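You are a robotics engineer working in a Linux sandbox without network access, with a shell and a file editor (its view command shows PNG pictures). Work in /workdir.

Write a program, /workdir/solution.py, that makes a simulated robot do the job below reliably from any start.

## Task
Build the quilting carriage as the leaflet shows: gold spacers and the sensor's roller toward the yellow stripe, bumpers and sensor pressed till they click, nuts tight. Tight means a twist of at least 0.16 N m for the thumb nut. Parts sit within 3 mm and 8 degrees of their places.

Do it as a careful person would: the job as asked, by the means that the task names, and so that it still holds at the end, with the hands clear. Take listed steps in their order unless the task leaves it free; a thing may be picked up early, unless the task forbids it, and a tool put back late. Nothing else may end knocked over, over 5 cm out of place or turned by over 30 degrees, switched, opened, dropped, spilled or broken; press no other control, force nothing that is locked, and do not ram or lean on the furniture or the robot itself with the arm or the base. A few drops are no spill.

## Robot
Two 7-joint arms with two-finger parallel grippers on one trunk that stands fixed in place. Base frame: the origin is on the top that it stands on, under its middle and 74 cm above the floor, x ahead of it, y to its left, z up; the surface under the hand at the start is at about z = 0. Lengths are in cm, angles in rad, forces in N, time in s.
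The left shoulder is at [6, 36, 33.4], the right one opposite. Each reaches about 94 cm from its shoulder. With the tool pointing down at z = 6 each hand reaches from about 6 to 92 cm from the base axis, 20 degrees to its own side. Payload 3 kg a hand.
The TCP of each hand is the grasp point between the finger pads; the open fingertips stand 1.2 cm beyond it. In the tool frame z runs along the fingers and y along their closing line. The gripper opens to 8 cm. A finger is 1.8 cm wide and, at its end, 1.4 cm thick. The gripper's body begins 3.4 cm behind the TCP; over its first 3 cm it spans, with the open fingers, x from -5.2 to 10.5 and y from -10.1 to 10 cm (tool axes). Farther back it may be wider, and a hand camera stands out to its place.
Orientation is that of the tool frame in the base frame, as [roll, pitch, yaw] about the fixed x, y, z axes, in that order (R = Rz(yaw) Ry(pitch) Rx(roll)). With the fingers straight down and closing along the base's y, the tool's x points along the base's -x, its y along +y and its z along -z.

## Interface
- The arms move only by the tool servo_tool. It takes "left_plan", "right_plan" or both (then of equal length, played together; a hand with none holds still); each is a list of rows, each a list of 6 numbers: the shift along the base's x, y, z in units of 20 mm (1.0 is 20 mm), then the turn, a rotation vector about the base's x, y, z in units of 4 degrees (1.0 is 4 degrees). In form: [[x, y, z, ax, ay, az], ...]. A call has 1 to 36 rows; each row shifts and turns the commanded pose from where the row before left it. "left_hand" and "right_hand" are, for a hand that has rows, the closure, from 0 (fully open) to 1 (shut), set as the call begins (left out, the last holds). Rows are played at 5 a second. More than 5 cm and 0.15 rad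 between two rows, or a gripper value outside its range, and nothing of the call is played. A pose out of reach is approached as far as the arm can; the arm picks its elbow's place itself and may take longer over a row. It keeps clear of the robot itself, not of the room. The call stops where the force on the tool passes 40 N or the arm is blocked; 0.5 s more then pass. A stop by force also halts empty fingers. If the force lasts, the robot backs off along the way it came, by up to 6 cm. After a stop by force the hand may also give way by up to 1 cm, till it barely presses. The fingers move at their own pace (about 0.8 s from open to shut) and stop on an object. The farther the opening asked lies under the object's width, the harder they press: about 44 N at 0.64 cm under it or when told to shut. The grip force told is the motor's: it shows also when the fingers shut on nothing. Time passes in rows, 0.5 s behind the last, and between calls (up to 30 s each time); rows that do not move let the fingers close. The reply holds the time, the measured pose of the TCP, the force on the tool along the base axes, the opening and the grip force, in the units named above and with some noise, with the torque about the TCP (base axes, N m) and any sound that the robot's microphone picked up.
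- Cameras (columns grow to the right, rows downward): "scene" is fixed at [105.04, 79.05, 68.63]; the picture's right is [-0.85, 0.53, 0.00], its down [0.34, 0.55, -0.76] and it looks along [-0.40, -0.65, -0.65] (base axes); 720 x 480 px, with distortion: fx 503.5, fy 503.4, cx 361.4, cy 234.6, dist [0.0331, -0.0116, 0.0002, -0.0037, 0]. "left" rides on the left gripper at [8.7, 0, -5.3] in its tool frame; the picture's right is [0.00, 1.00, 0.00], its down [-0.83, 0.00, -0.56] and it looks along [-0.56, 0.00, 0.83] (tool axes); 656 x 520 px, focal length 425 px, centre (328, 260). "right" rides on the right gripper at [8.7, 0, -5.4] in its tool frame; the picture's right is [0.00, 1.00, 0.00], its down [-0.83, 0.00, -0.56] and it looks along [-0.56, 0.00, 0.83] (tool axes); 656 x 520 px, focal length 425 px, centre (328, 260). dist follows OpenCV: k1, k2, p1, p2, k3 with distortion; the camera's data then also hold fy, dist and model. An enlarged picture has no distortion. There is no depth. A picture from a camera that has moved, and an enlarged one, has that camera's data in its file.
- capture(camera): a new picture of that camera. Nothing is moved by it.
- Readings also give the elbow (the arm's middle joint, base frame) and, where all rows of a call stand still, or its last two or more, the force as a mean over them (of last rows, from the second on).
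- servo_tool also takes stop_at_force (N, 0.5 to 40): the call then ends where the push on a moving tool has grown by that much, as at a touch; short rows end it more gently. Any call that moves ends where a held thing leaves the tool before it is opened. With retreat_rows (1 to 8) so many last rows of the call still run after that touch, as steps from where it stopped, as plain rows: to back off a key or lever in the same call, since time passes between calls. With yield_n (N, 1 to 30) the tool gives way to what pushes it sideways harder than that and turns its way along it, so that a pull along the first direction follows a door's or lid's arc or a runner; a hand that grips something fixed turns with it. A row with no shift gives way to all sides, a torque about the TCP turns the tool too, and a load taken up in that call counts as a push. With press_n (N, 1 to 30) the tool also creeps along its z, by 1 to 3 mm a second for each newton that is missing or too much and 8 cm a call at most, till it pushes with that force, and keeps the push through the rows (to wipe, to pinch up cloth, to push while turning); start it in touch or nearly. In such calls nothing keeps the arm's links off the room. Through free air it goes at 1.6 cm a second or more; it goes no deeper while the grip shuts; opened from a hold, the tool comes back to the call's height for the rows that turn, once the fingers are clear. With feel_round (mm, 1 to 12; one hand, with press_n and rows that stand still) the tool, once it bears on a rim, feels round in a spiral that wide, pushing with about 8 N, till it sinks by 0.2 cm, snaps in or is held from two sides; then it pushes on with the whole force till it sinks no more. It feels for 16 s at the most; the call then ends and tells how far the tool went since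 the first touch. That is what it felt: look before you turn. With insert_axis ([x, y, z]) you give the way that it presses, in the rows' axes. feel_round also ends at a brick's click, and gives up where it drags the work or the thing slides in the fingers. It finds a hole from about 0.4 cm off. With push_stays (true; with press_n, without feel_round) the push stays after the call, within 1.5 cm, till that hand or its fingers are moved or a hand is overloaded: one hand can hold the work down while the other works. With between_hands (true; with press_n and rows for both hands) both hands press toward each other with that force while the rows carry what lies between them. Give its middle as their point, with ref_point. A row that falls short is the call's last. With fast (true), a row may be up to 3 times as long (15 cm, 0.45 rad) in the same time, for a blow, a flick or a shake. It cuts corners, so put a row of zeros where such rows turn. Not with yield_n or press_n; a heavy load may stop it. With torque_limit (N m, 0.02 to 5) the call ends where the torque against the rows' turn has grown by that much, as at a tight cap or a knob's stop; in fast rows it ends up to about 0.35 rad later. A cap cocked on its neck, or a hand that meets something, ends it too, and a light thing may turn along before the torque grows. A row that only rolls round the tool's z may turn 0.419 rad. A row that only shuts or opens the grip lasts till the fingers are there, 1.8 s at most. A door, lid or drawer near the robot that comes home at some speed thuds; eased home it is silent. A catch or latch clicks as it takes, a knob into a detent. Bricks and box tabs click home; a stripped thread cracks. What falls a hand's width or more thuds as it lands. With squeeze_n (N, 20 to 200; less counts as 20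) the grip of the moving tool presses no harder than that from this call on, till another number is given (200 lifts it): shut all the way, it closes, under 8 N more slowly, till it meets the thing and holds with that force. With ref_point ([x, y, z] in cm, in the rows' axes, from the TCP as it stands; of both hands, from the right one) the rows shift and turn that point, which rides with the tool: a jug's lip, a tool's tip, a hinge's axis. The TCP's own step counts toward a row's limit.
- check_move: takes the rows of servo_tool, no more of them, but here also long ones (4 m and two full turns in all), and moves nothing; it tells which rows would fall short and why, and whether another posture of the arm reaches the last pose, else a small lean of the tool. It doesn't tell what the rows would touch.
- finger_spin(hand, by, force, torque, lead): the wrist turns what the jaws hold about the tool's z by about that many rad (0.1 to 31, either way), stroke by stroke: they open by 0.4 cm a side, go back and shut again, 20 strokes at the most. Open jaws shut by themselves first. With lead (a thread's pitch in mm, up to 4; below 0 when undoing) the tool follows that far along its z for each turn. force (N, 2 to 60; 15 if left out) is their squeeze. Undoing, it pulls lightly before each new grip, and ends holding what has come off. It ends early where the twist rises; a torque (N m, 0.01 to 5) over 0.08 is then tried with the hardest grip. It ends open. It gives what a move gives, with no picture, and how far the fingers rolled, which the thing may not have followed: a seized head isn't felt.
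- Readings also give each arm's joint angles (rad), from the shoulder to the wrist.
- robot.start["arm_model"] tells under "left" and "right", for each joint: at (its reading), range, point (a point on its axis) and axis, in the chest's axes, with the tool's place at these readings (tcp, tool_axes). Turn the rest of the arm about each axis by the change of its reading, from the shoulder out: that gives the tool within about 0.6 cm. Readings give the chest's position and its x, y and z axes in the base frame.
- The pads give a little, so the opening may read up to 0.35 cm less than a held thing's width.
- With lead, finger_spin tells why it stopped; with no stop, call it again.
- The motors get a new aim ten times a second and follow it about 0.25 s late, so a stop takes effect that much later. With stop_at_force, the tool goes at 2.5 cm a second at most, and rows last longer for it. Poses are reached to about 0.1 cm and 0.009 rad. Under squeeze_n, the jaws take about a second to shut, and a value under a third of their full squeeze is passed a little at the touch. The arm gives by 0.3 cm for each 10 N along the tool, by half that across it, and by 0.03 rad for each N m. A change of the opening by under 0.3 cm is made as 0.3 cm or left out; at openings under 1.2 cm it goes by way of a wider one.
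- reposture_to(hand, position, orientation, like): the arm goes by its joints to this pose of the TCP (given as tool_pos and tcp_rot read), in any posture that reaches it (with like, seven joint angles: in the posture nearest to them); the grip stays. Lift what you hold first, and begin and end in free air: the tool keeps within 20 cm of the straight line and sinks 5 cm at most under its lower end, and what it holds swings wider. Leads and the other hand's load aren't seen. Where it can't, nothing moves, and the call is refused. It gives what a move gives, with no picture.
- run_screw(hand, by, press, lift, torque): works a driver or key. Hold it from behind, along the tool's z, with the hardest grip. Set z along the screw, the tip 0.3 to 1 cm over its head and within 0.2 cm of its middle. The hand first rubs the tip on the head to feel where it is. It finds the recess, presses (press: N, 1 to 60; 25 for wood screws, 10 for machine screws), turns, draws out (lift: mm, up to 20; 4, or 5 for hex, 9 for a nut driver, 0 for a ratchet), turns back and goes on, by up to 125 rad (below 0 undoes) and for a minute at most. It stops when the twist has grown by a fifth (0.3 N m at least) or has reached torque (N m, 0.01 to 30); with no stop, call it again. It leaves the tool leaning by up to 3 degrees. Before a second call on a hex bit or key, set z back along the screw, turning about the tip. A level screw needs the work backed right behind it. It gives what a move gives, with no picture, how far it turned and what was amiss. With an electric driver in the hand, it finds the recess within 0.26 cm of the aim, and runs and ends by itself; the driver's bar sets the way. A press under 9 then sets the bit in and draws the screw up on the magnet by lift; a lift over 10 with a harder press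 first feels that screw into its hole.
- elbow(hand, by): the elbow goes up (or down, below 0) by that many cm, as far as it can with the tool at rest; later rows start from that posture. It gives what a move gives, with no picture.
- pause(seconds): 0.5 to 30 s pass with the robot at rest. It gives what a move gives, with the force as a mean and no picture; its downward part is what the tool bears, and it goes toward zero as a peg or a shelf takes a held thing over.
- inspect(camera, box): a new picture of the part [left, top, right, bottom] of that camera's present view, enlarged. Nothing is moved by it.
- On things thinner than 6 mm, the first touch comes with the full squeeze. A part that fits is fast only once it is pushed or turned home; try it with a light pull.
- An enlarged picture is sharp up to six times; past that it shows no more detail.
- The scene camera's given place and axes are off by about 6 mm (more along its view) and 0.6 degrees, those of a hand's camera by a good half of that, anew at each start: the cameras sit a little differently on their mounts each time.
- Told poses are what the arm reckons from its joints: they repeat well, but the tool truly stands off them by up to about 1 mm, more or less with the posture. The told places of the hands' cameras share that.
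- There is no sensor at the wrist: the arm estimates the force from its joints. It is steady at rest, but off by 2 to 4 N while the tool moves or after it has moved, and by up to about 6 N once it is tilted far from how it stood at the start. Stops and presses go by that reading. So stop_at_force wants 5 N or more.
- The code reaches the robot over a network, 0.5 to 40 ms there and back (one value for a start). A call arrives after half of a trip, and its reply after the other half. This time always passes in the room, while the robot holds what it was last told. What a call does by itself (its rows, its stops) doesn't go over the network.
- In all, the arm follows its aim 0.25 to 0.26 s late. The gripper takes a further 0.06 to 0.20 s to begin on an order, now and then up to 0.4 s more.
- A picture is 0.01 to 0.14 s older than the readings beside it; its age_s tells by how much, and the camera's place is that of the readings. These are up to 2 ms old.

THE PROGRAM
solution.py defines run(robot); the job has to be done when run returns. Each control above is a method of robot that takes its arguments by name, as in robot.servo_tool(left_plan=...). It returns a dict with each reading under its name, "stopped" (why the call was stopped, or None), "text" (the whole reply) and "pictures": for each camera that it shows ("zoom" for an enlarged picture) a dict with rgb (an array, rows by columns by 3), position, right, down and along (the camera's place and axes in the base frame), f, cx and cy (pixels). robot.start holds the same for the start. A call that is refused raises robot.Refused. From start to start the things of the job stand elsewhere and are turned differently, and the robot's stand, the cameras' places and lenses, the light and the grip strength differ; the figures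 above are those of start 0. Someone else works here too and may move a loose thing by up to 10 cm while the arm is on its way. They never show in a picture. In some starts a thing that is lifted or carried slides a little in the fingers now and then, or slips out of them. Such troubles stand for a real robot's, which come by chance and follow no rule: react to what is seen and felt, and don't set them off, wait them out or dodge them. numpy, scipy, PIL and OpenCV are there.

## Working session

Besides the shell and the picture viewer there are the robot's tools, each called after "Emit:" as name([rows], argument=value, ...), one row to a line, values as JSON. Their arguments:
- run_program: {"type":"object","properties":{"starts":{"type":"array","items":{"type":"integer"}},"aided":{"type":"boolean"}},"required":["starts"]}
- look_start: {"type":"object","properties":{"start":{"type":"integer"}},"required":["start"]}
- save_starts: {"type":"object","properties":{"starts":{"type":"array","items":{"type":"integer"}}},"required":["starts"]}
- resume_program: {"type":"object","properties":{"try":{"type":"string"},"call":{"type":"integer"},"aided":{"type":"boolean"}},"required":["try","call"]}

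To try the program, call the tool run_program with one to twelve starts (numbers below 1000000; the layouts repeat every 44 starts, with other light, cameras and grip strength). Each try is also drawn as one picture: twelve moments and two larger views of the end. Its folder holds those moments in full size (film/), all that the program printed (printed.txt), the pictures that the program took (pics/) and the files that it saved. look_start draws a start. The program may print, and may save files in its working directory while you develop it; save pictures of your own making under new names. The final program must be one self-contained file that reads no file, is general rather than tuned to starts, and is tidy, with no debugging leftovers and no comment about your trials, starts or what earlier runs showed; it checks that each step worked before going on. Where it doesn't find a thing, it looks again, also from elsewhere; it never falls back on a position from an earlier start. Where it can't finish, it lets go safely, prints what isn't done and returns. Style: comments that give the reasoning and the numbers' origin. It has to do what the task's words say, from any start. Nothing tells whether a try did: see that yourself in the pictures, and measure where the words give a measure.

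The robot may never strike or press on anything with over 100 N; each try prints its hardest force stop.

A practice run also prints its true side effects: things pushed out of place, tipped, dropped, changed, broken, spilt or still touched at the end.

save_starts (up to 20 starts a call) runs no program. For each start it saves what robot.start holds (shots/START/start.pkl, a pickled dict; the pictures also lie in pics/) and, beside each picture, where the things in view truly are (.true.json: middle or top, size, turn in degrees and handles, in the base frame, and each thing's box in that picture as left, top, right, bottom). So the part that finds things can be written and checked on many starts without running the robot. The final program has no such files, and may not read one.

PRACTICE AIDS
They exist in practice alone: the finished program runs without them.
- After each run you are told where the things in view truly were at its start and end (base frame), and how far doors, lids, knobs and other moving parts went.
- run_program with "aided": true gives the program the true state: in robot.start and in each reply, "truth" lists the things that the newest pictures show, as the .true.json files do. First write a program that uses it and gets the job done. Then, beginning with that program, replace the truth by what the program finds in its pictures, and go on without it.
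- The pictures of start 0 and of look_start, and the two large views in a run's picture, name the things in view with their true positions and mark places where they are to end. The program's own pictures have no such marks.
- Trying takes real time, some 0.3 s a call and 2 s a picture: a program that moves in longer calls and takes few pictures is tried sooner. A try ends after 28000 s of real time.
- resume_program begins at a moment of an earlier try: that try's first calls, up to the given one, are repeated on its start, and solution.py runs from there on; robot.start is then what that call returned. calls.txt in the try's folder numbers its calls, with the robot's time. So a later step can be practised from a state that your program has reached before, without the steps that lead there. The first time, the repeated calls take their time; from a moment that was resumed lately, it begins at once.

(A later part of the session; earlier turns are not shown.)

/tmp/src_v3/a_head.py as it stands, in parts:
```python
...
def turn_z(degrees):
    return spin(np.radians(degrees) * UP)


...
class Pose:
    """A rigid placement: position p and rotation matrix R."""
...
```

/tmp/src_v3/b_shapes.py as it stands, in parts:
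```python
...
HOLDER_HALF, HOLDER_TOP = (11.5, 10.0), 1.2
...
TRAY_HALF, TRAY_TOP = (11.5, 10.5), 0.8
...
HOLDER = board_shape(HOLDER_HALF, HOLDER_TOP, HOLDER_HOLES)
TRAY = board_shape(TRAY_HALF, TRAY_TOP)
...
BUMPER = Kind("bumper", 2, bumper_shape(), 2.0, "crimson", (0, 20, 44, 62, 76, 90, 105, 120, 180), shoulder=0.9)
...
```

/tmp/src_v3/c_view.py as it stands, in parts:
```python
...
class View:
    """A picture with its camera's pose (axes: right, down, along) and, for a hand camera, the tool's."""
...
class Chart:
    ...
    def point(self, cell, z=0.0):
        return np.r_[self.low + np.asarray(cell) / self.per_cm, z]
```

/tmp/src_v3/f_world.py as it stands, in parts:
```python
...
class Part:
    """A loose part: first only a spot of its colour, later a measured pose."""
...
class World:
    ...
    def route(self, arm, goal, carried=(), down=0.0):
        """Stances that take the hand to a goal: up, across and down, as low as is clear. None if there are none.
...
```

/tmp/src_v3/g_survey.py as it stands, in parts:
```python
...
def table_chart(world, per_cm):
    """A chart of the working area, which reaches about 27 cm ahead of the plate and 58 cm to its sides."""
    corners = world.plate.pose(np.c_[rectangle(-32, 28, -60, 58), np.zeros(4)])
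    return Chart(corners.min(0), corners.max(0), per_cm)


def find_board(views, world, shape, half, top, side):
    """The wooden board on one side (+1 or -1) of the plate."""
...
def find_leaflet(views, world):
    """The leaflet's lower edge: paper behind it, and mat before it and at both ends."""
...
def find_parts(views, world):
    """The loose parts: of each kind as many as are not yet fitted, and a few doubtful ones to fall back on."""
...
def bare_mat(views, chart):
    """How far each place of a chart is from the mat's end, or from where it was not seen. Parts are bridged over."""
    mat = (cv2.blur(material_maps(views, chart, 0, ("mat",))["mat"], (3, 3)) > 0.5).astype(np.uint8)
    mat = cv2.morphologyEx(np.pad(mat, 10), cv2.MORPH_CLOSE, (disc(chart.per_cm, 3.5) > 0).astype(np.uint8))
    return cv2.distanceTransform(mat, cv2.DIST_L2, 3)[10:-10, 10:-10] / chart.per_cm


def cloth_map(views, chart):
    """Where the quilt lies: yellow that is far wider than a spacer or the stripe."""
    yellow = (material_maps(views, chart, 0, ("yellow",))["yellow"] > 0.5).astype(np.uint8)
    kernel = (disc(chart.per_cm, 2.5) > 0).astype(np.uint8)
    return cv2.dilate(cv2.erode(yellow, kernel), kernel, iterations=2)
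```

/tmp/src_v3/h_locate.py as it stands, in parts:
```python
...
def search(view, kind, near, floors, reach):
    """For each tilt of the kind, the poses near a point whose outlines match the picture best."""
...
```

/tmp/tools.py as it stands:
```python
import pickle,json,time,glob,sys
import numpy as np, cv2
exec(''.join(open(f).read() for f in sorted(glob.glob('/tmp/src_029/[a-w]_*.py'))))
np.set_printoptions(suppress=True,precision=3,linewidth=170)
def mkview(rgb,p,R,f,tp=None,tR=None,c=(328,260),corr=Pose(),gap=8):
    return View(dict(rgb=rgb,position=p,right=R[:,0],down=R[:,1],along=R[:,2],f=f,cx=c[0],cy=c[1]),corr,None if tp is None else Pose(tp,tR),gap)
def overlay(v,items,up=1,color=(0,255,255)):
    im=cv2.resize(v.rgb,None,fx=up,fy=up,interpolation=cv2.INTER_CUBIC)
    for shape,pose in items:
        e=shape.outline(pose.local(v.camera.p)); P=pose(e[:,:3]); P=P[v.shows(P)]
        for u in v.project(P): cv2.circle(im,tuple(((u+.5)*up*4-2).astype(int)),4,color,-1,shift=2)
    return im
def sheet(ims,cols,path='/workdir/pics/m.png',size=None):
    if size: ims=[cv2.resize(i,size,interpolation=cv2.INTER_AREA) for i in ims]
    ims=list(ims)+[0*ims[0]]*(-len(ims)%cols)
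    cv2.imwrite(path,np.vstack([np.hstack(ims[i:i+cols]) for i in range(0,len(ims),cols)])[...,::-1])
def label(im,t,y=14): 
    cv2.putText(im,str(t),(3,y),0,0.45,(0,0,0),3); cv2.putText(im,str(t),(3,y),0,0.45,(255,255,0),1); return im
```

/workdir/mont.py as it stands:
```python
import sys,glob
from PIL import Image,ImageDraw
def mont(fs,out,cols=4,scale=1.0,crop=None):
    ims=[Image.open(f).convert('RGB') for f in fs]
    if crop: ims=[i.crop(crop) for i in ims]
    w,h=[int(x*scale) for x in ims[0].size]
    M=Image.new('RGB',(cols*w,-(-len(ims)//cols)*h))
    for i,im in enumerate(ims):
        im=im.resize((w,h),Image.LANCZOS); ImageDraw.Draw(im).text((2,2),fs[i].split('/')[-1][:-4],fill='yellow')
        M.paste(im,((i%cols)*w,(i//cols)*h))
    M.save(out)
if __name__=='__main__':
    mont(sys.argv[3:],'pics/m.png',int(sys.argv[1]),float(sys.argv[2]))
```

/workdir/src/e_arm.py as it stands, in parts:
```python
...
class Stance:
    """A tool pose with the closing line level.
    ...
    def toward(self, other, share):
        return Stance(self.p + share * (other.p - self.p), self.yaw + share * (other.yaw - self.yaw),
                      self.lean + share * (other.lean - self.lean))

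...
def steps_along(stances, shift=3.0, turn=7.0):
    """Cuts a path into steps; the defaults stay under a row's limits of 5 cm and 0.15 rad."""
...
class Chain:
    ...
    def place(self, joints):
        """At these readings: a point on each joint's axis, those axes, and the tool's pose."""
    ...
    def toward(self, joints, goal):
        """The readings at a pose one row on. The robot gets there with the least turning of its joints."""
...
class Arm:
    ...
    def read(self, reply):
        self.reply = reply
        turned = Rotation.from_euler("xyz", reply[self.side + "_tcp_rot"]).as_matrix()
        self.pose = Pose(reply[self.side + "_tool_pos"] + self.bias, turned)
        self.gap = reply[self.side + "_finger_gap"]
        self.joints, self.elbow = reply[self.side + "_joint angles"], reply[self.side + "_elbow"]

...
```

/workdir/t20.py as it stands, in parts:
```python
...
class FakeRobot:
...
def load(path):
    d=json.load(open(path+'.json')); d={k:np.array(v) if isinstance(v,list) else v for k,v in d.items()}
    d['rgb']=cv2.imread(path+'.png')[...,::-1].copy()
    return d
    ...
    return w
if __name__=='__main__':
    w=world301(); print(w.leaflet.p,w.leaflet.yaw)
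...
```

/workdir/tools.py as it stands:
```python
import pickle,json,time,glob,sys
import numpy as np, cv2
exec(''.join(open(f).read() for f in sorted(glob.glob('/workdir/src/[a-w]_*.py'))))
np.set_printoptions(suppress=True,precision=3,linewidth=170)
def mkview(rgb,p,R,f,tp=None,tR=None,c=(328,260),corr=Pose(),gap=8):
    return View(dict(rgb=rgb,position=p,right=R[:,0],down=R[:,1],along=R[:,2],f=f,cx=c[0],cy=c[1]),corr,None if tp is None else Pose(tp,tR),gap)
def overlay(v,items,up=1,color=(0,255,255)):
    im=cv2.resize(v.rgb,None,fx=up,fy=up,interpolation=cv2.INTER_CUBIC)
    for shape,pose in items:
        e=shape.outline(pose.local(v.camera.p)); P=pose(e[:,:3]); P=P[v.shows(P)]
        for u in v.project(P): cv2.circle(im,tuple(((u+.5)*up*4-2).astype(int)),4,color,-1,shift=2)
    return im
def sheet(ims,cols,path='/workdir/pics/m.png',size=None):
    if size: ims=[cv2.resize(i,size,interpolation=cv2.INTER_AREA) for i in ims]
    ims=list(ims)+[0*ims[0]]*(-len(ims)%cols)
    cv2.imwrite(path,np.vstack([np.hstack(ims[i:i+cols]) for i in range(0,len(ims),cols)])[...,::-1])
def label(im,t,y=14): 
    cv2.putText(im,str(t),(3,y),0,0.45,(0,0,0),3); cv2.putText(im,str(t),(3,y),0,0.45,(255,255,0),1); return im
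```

```bash
cd /workdir && cat > k9.py <<'E'
import glob,re,numpy as np
rows=[]
for g in sorted(glob.glob('runs/0[2-4]*/log.txt')):
    L=open(g).read().split('\n'); slot=None; last=[]; picks=[]
    for i,l in enumerate(L):
        if l.startswith('====='): slot=l[6:10]
        if l.startswith('survey'): last=re.findall(r"\('(\w+)', ([\d.]+), \[(\S+), (\S+)\]\)",l)
        if 'TROUBLE a part slipped' in l:
            m=re.search(r'^\s+([lr]) (\d+).*?\[\s*(\S+)\s+(\S+)\s+(\S+?)\s*\]',L[i-1])
            m0=None
            for k in range(i-2,max(0,i-8),-1):
                m0=re.search(r'^\s+([lr]) (\d+).*?\[\s*(\S+)\s+(\S+)\s+(\S+?)\s*\] miss',L[k])
                if m0: break
            if not m or not m0: continue
            p=np.array([float(x) for x in m.groups()[2:]]); p0=np.array([float(x) for x in m0.groups()[2:]])
            nxt=next((x for x in L[i:] if x.startswith('survey')),'')
            new=[(float(s),np.array([float(x),float(y)])) for k,s,x,y in re.findall(r"\('(\w+)', ([\d.]+), \[(\S+), (\S+)\]\)",nxt) if k==slot and float(s)>0.5]
            old=[np.array([float(x),float(y)]) for k,s,x,y in last if k==slot and np.hypot(float(x)-p0[0],float(y)-p0[1])>2]
            fresh=[q for s,q in new if all(np.linalg.norm(q-o)>2 for o in old)]
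            d=min([np.linalg.norm(q-p[:2]) for q in fresh],default=-1)
            rows.append((slot,round(p[2],1),round(np.linalg.norm(p[:2]-p0[:2]),1),round(d,1),p[:2].round().tolist(),g.split('/')[1],'GIVEUP' in ''.join(L[-4:])))
for r in sorted(rows): print(*r)
E
python k9.py
```

```text
bump 4.7 44.7 0.6 [31.0, -16.0] 038_start269 False
bump 5.4 23.3 0.2 [57.0, 24.0] 029_start27 False
bump 5.5 0.0 0.9 [33.0, -16.0] 024_start5 False
bump 9.0 19.1 1.9 [50.0, 11.0] 021_start25 False
bump 9.0 36.3 10.5 [63.0, 26.0] 024_start64 False
bump 9.0 38.6 8.0 [63.0, 25.0] 038_start269 False
gold 2.6 0.0 0.9 [69.0, 20.0] 030_start39 False
gold 2.6 0.1 0.7 [35.0, -18.0] 024_start47 False
gold 2.7 0.0 0.4 [72.0, 8.0] 024_start12 False
gold 2.7 0.0 0.8 [71.0, -25.0] 030_start39 False
gold 3.5 0.0 0.2 [60.0, -10.0] 024_start64 False
gold 5.1 0.1 0.4 [42.0, 21.0] 024_start55 False
gold 5.6 0.1 -1 [62.0, 5.0] 024_start12 False
gold 5.6 23.7 0.4 [55.0, -12.0] 038_start269 False
gold 5.7 0.0 0.2 [44.0, -19.0] 024_start64 False
gold 6.0 0.1 1.2 [44.0, -15.0] 032_start199 False
gold 8.6 31.6 7.4 [63.0, 20.0] 024_start4 False
gold 9.0 6.1 4.5 [65.0, -25.0] 024_start55 False
gold 9.0 6.5 4.9 [68.0, 5.0] 030_start34 False
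roun 2.9 0.1 0.7 [32.0, -12.0] 040_start11 False
roun 5.1 0.1 6.1 [34.0, -25.0] 041_start12 False
roun 5.1 0.1 6.1 [75.0, -4.0] 024_start47 False
roun 8.5 27.7 7.9 [52.0, 23.0] 031_start162 False
roun 8.9 8.6 4.4 [40.0, -15.0] 024_start55 False
roun 9.0 7.1 5.7 [44.0, -21.0] 031_start173 False
roun 9.1 4.1 3.6 [43.0, -24.0] 030_start85 False
roun 9.1 5.5 4.7 [56.0, -13.0] 032_start195 False
roun 9.1 11.2 5.0 [55.0, 0.0] 021_start25 False
sens 4.2 0.1 1.0 [56.0, 14.0] 040_start7 False
sens 7.1 34.6 2.9 [42.0, -2.0] 025_start60 False
sens 9.0 1.4 3.6 [82.0, 27.0] 025_start60 False
sens 9.0 2.6 -1 [82.0, 31.0] 024_start60 True
sens 9.0 3.3 5.3 [82.0, 30.0] 024_start60 True
sens 9.0 14.5 6.8 [77.0, 39.0] 024_start60 True
thum 4.1 0.0 1.0 [61.0, 53.0] 024_start2 False
wash 8.9 13.3 -1 [51.0, 21.0] 024_start55 False
wash 8.9 14.6 4.6 [51.0, 21.0] 029_start27 False
whee 5.1 0.1 0.8 [73.0, 17.0] 038_start284 False
whee 5.4 6.0 -1 [54.0, -10.0] 040_start7 False
whee 5.9 0.1 0.3 [46.0, -9.0] 021_start11 True
whee 5.9 0.1 0.6 [68.0, 5.0] 032_start195 False
whee 5.9 0.1 1.0 [61.0, -8.0] 032_start200 False
whee 6.0 0.1 0.1 [51.0, -21.0] 040_start11 False
whee 6.0 0.1 0.2 [46.0, -8.0] 038_start269 False
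whee 6.0 0.1 0.2 [51.0, -14.0] 030_start85 False
whee 6.0 0.1 1.1 [47.0, -13.0] 024_start47 False
whee 8.7 11.3 4.5 [52.0, -10.0] 024_start12 False
whee 9.0 2.3 2.6 [38.0, -19.0] 032_start203 False
whee 9.0 3.3 2.7 [33.0, -14.0] 040_start7 False
whee 9.0 7.8 8.7 [62.0, 2.0] 030_start38 False
whee 9.1 6.8 5.5 [61.0, -11.0] 040_start7 False
whee 9.1 10.0 4.4 [51.0, -10.0] 030_start85 False
whee 9.2 3.6 3.7 [55.0, -7.0] 032_start208 False
whee 9.2 6.9 5.9 [51.0, -3.0] 021_start7 True
whee 9.2 9.0 4.8 [59.0, -24.0] 031_start150 False
whee 9.4 4.9 3.6 [67.0, 6.0] 023_start8 False
whee 9.4 16.0 5.1 [57.0, -14.0] 024_start12 False
whee 9.4 16.1 5.3 [57.0, -6.0] 041_start12 False
whee 9.6 16.4 5.2 [56.0, 18.0] 031_start162 False
whee 9.8 11.7 6.1 [64.0, 9.0] 032_start195 False
```

```bash
cd /workdir && python mont.py 4 0.6 runs/043_start87/pics/{119,123,140,145}_zoom.png runs/043_start87/pics/{157,160,164,167}_left.png; python - <<'E'
import json
for n in ('119_zoom','123_zoom','140_zoom','145_zoom','157_left'):
    print(n,json.load(open(f'/workdir/runs/043_start87/pics/{n}.json'))['position'])
E
```

```text
119_zoom [54.89, 56.34, 19.71]
123_zoom [55.2, 56.12, 15.75]
140_zoom [61.4, 65.78, 19.31]
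145_zoom [64.46, 60.37, 16.96]
157_left [48.24, 11.88, 28.94]
```

View /workdir/pics/m.png

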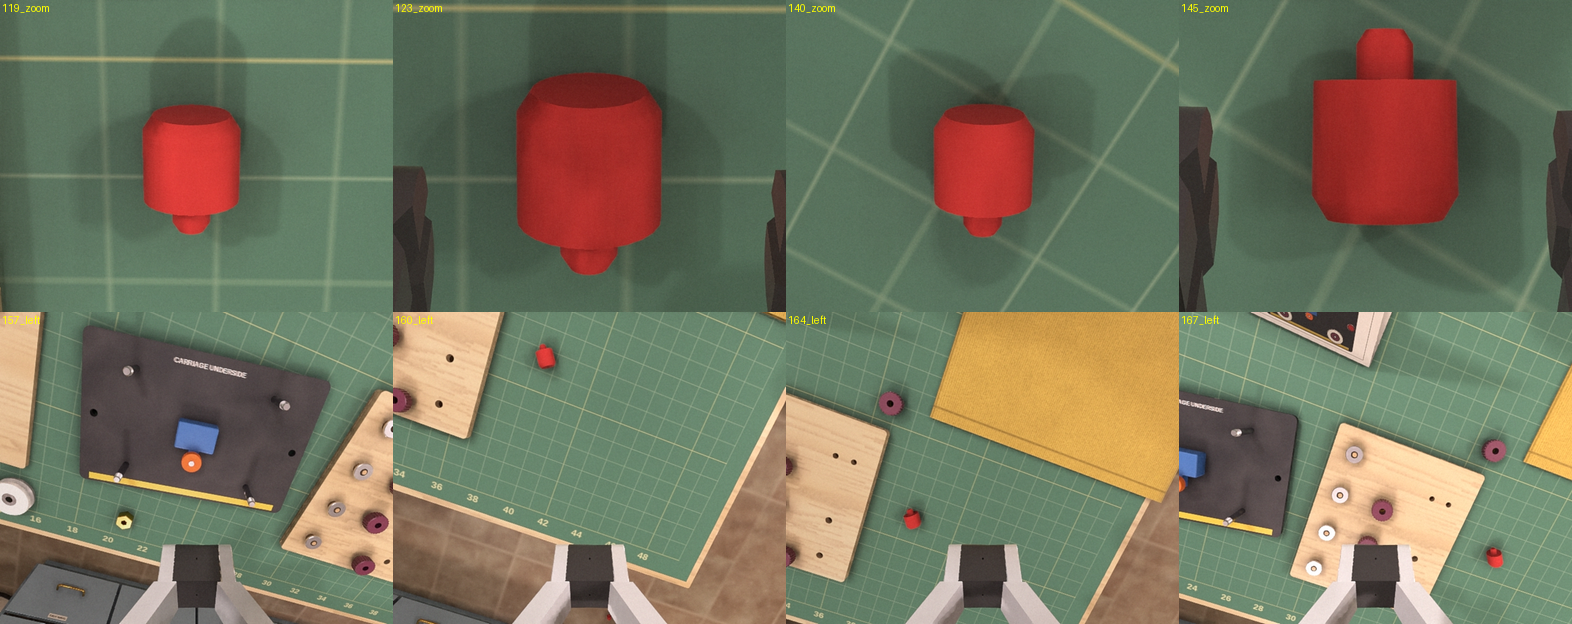

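```bash
cd /workdir && grep -n -A22 "plan left \[63.73" runs/030_start43/log.txt | cut -c1-200; cat > t24.py <<'E'
from t20 import *
import tools
class FA(Arm):
    def can_follow(s,st): return True
    def move(s,stances,opening=None,shift=3,turn=7):
        j=np.array(s.joints)
        for step in steps_along([s.stance]+stances): j=s.chain.toward(j,step.pose)
        s.joints=j; s.stance=stances[-1]; s.pose=s.aim=s.stance.pose; s.parked=False
        s.elbow=s.chain.place(j)[0][3]
        if opening: s.gap=s.opening=opening
    def lift_elbow(s): print('lift',s.sag)
    def reposture(s,st): print('repo'); return True
def worldof(run,plate,lo=47,hi=87):
    views=[View(load(f[:-5])) for f in sorted(glob.glob(run+'/pics/0[4-8]*_left.json')+glob.glob(run+'/pics/0[4-8]*_right.json')) if lo<=int(f.split('/')[-1][:3])<=hi]
    w=World(plate)
    w.leaflet=find_leaflet(views,w)
    w.boards=[find_board(views,w,HOLDER,HOLDER_HALF,HOLDER_TOP,1),find_board(views,w,TRAY,TRAY_HALF,TRAY_TOP,-1)]
    w.chart=table_chart(w,2); w.bare,w.cloth=bare_mat(views,w.chart),cloth_map(views,w.chart); w.parts=find_parts(views,w)
    return w
if __name__=='__main__':
    w=worldof('runs/043_start87',Pose([56,14.6,0],turn_z(8)))
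    cv2.imwrite('pics/m.png',cv2.resize(cv2.applyColorMap(np.clip(w.bare*12,0,255).astype(np.uint8),cv2.COLORMAP_JET),None,fx=4,fy=4,interpolation=0))
    print(w.bare.shape,w.chart.point((0,0),0),w.chart.point((10,0),0))
    a=FA(FakeRobot(43),'left'); a.gap=1.9
    a.move([Stance([63.7,61.15,15],120,46),Stance([63.7,61.15,5.5],120,46)])
    for goal in (Stance([64.21,47.87,5.9],-75,-38),Stance([58.5,47.55,5.9],-60,-38)):
        path=w.route(a,goal,[Part(BUMPER,Pose())],3)
        print([(s.p.round(1).tolist(),round(s.yaw),round(s.lean)) for s in path],len(steps_along([a.stance]+path)))
E
python t24.py
```

```text
96:plan left [63.73 61.15  1.8 ] 120 46.0 3.2 0.33  (array([64.21, 47.87,  2.9 ]), -75, -38.0, 6, array([64.36, 47.31,  1.19])) 265
97-   l 29  [63.9  61.09  6.9 ] miss [ 0.17 -0.06  0.1 ] gap 3.16 q3 0.4 sag 0  
98-look bumper 1.34 [63.9  60.84  1.  ] 90 1
99-    [v008]
100-   l 4  [63.72 61.22  4.35] miss [ 0.04  0.   -0.05] gap 3.16 q3 0.4 sag 0  
101-   l 2  [63.59 61.21  3.72] miss [-0.09 -0.01  0.02] gap 3.16 q3 0.4 sag 0  
102-   l 6 {'stop_at_force': 6.0} [63.68 61.28  1.76] miss [-0.    0.06 -0.04] gap 3.16 q3 0.4 sag 0  
103-   l 1  [63.68 61.28  1.75] miss [-0.    0.06 -0.05] gap 1.74 q3 0.4 sag 0  
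104-   l 4  [63.69 61.28  3.  ] miss [0.01 0.06 0.  ] gap 1.74 q3 0.4 sag 0  
105-   l 4  [63.7  61.17  5.47] miss [ 0.02 -0.05 -0.03] gap 1.74 q3 0.4 sag 0  
106-   l 36  [64.31 47.89  5.93] miss [0.1  0.02 0.03] gap 1.74 q3 1.0 sag 11  
107-ELBOW left 0.4384385792802874 [-0.745, 0.691, 0.435, 1.957, 0.599, 0.728, -2.185]
108-grip 0.51 [0.04 0.01 0.05] 5.4
109-grip 0.82 [0.09 0.   0.14] 0.3
110-grip 0.83 [ 0.26 -0.01  0.  ] 1.0
111-sight 0.98 [0.   0.11 0.  ]
112-    [v009]
113-   l 3  [64.24 47.83  4.47] miss [-0.01 -0.03 -0.01] gap 1.74 q3 0.4 sag 1  
114-   l 2  [64.2  47.91  4.06] miss [-0.05  0.05  0.03] gap 1.74 q3 0.4 sag 0  
115-   l 2  [64.26 47.83  3.73] miss [ 0.01 -0.03 -0.  ] gap 1.74 q3 0.4 sag 0  
116-   l 6 {'stop_at_force': 6.0} [64.26 47.82  2.95] miss [ 0.01 -0.04 -0.03] gap 1.74 q3 0.4 sag 1  
117-stem 0 [ 0.03  0.02 -0.03]
118-   l 1  [64.25 47.82  2.94] miss [-0.   -0.04 -0.04] gap 2.84 q3 0.4 sag 1  
(152, 251) [ 16.239 -49.27    0.   ] [ 21.239 -49.27    0.   ]
[([63.7, 61.2, 9.0], 120, 46), ([64.2, 47.9, 9.0], -75, -38), ([64.2, 47.9, 5.9], -75, -38)] 35
[([63.7, 61.2, 9.0], 120, 46), ([58.5, 47.6, 9.0], -60, -38), ([58.5, 47.6, 5.9], -60, -38)] 33
```

View /workdir/pics/m.png

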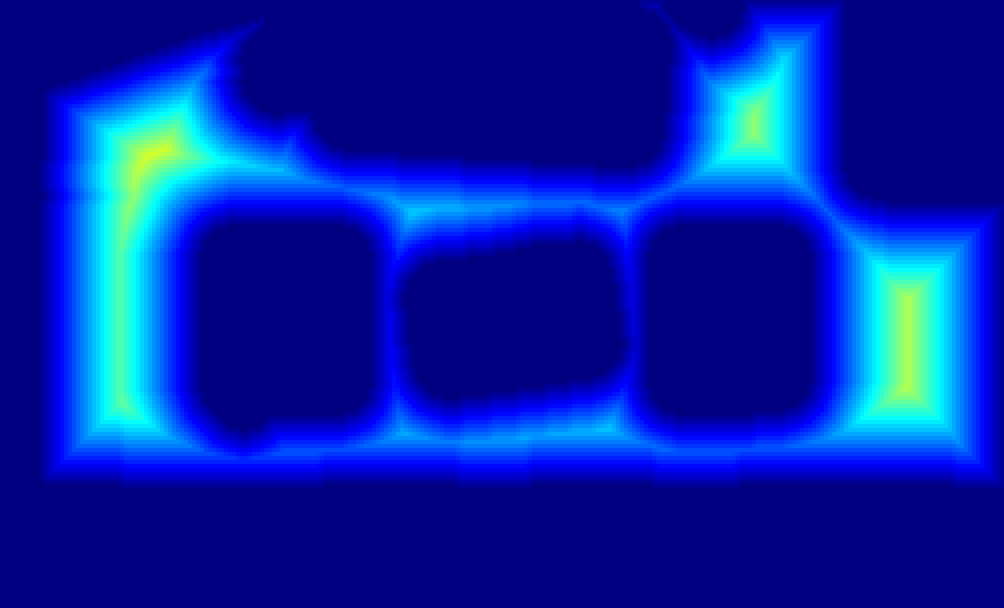

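View /workdir/runs/043_start71/film.png

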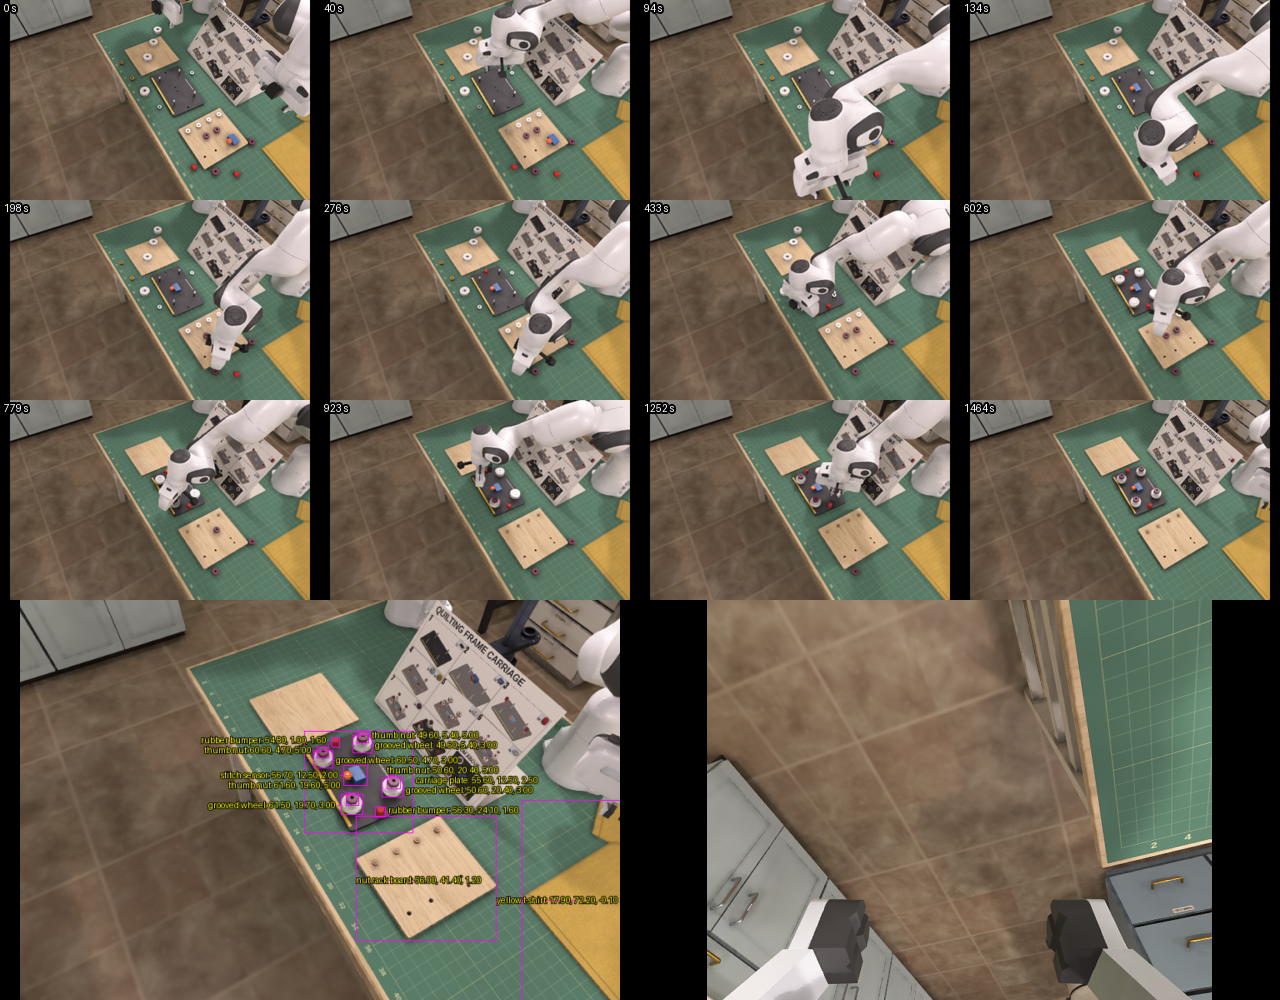

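```bash
cd /workdir && md5sum solution.py /tmp/final_v3.py runs/043_start71/solution.py && grep -n -i -E "open\(|pickle|truth|log\(|show\(|imwrite|time\.time|trial|earlier run|start [0-9]" solution.py; grep -n -E "^(import|from) " solution.py; sed -n 1,30p solution.py; grep -c "leant on" runs/043_*/printed.txt
```

```text
18792f26c514af45c8f964e082ed7819  solution.py
18792f26c514af45c8f964e082ed7819  /tmp/final_v3.py
18792f26c514af45c8f964e082ed7819  runs/043_start71/solution.py
500:    """Tells the materials apart by log(R/G), log(B/G) and log(G), each taken relative to the green mat.
507:        r, g, b = np.moveaxis(np.log(rgb.astype(np.float32) + 4), -1, 0)
527:    r, g, b = np.log(rgb[::3, ::3].reshape(-1, 3).astype(np.float32) + 4).T
7:import itertools
9:import cv2
10:import numpy as np
11:from scipy.optimize import least_squares
12:from scipy.spatial.transform import Rotation
"""Builds the quilting carriage in the leaflet's order: sensor, bumpers, spacers, wheels, washers, nuts.

Parts are found by colour in pictures from the hand cameras, and located by fitting their known
outlines to the edges in enlarged pictures. Every grasp and every fit is checked by sight or feel.
Lengths are in cm, angles in degrees unless a name says otherwise, forces in N.
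"""
import itertools

import cv2
import numpy as np
from scipy.optimize import least_squares
from scipy.spatial.transform import Rotation

UP = np.array([0.0, 0.0, 1.0])


def unit(v):
    return v / np.maximum(np.linalg.norm(v, axis=-1, keepdims=True), 1e-12)


def spin(vector):
    """Rotation matrix of a rotation vector in rad."""
    return cv2.Rodrigues(np.asarray(vector, float))[0]


def turn_z(degrees):
    return spin(np.radians(degrees) * UP)


def heading(degrees):
runs/043_start104/printed.txt:0
runs/043_start125/printed.txt:0
runs/043_start315/printed.txt:0
runs/043_start48/printed.txt:0
runs/043_start50/printed.txt:0
runs/043_start52/printed.txt:0
runs/043_start59/printed.txt:0
runs/043_start71/printed.txt:0
runs/043_start72/printed.txt:0
runs/043_start81/printed.txt:0
runs/043_start82/printed.txt:0
runs/043_start87/printed.txt:0
```

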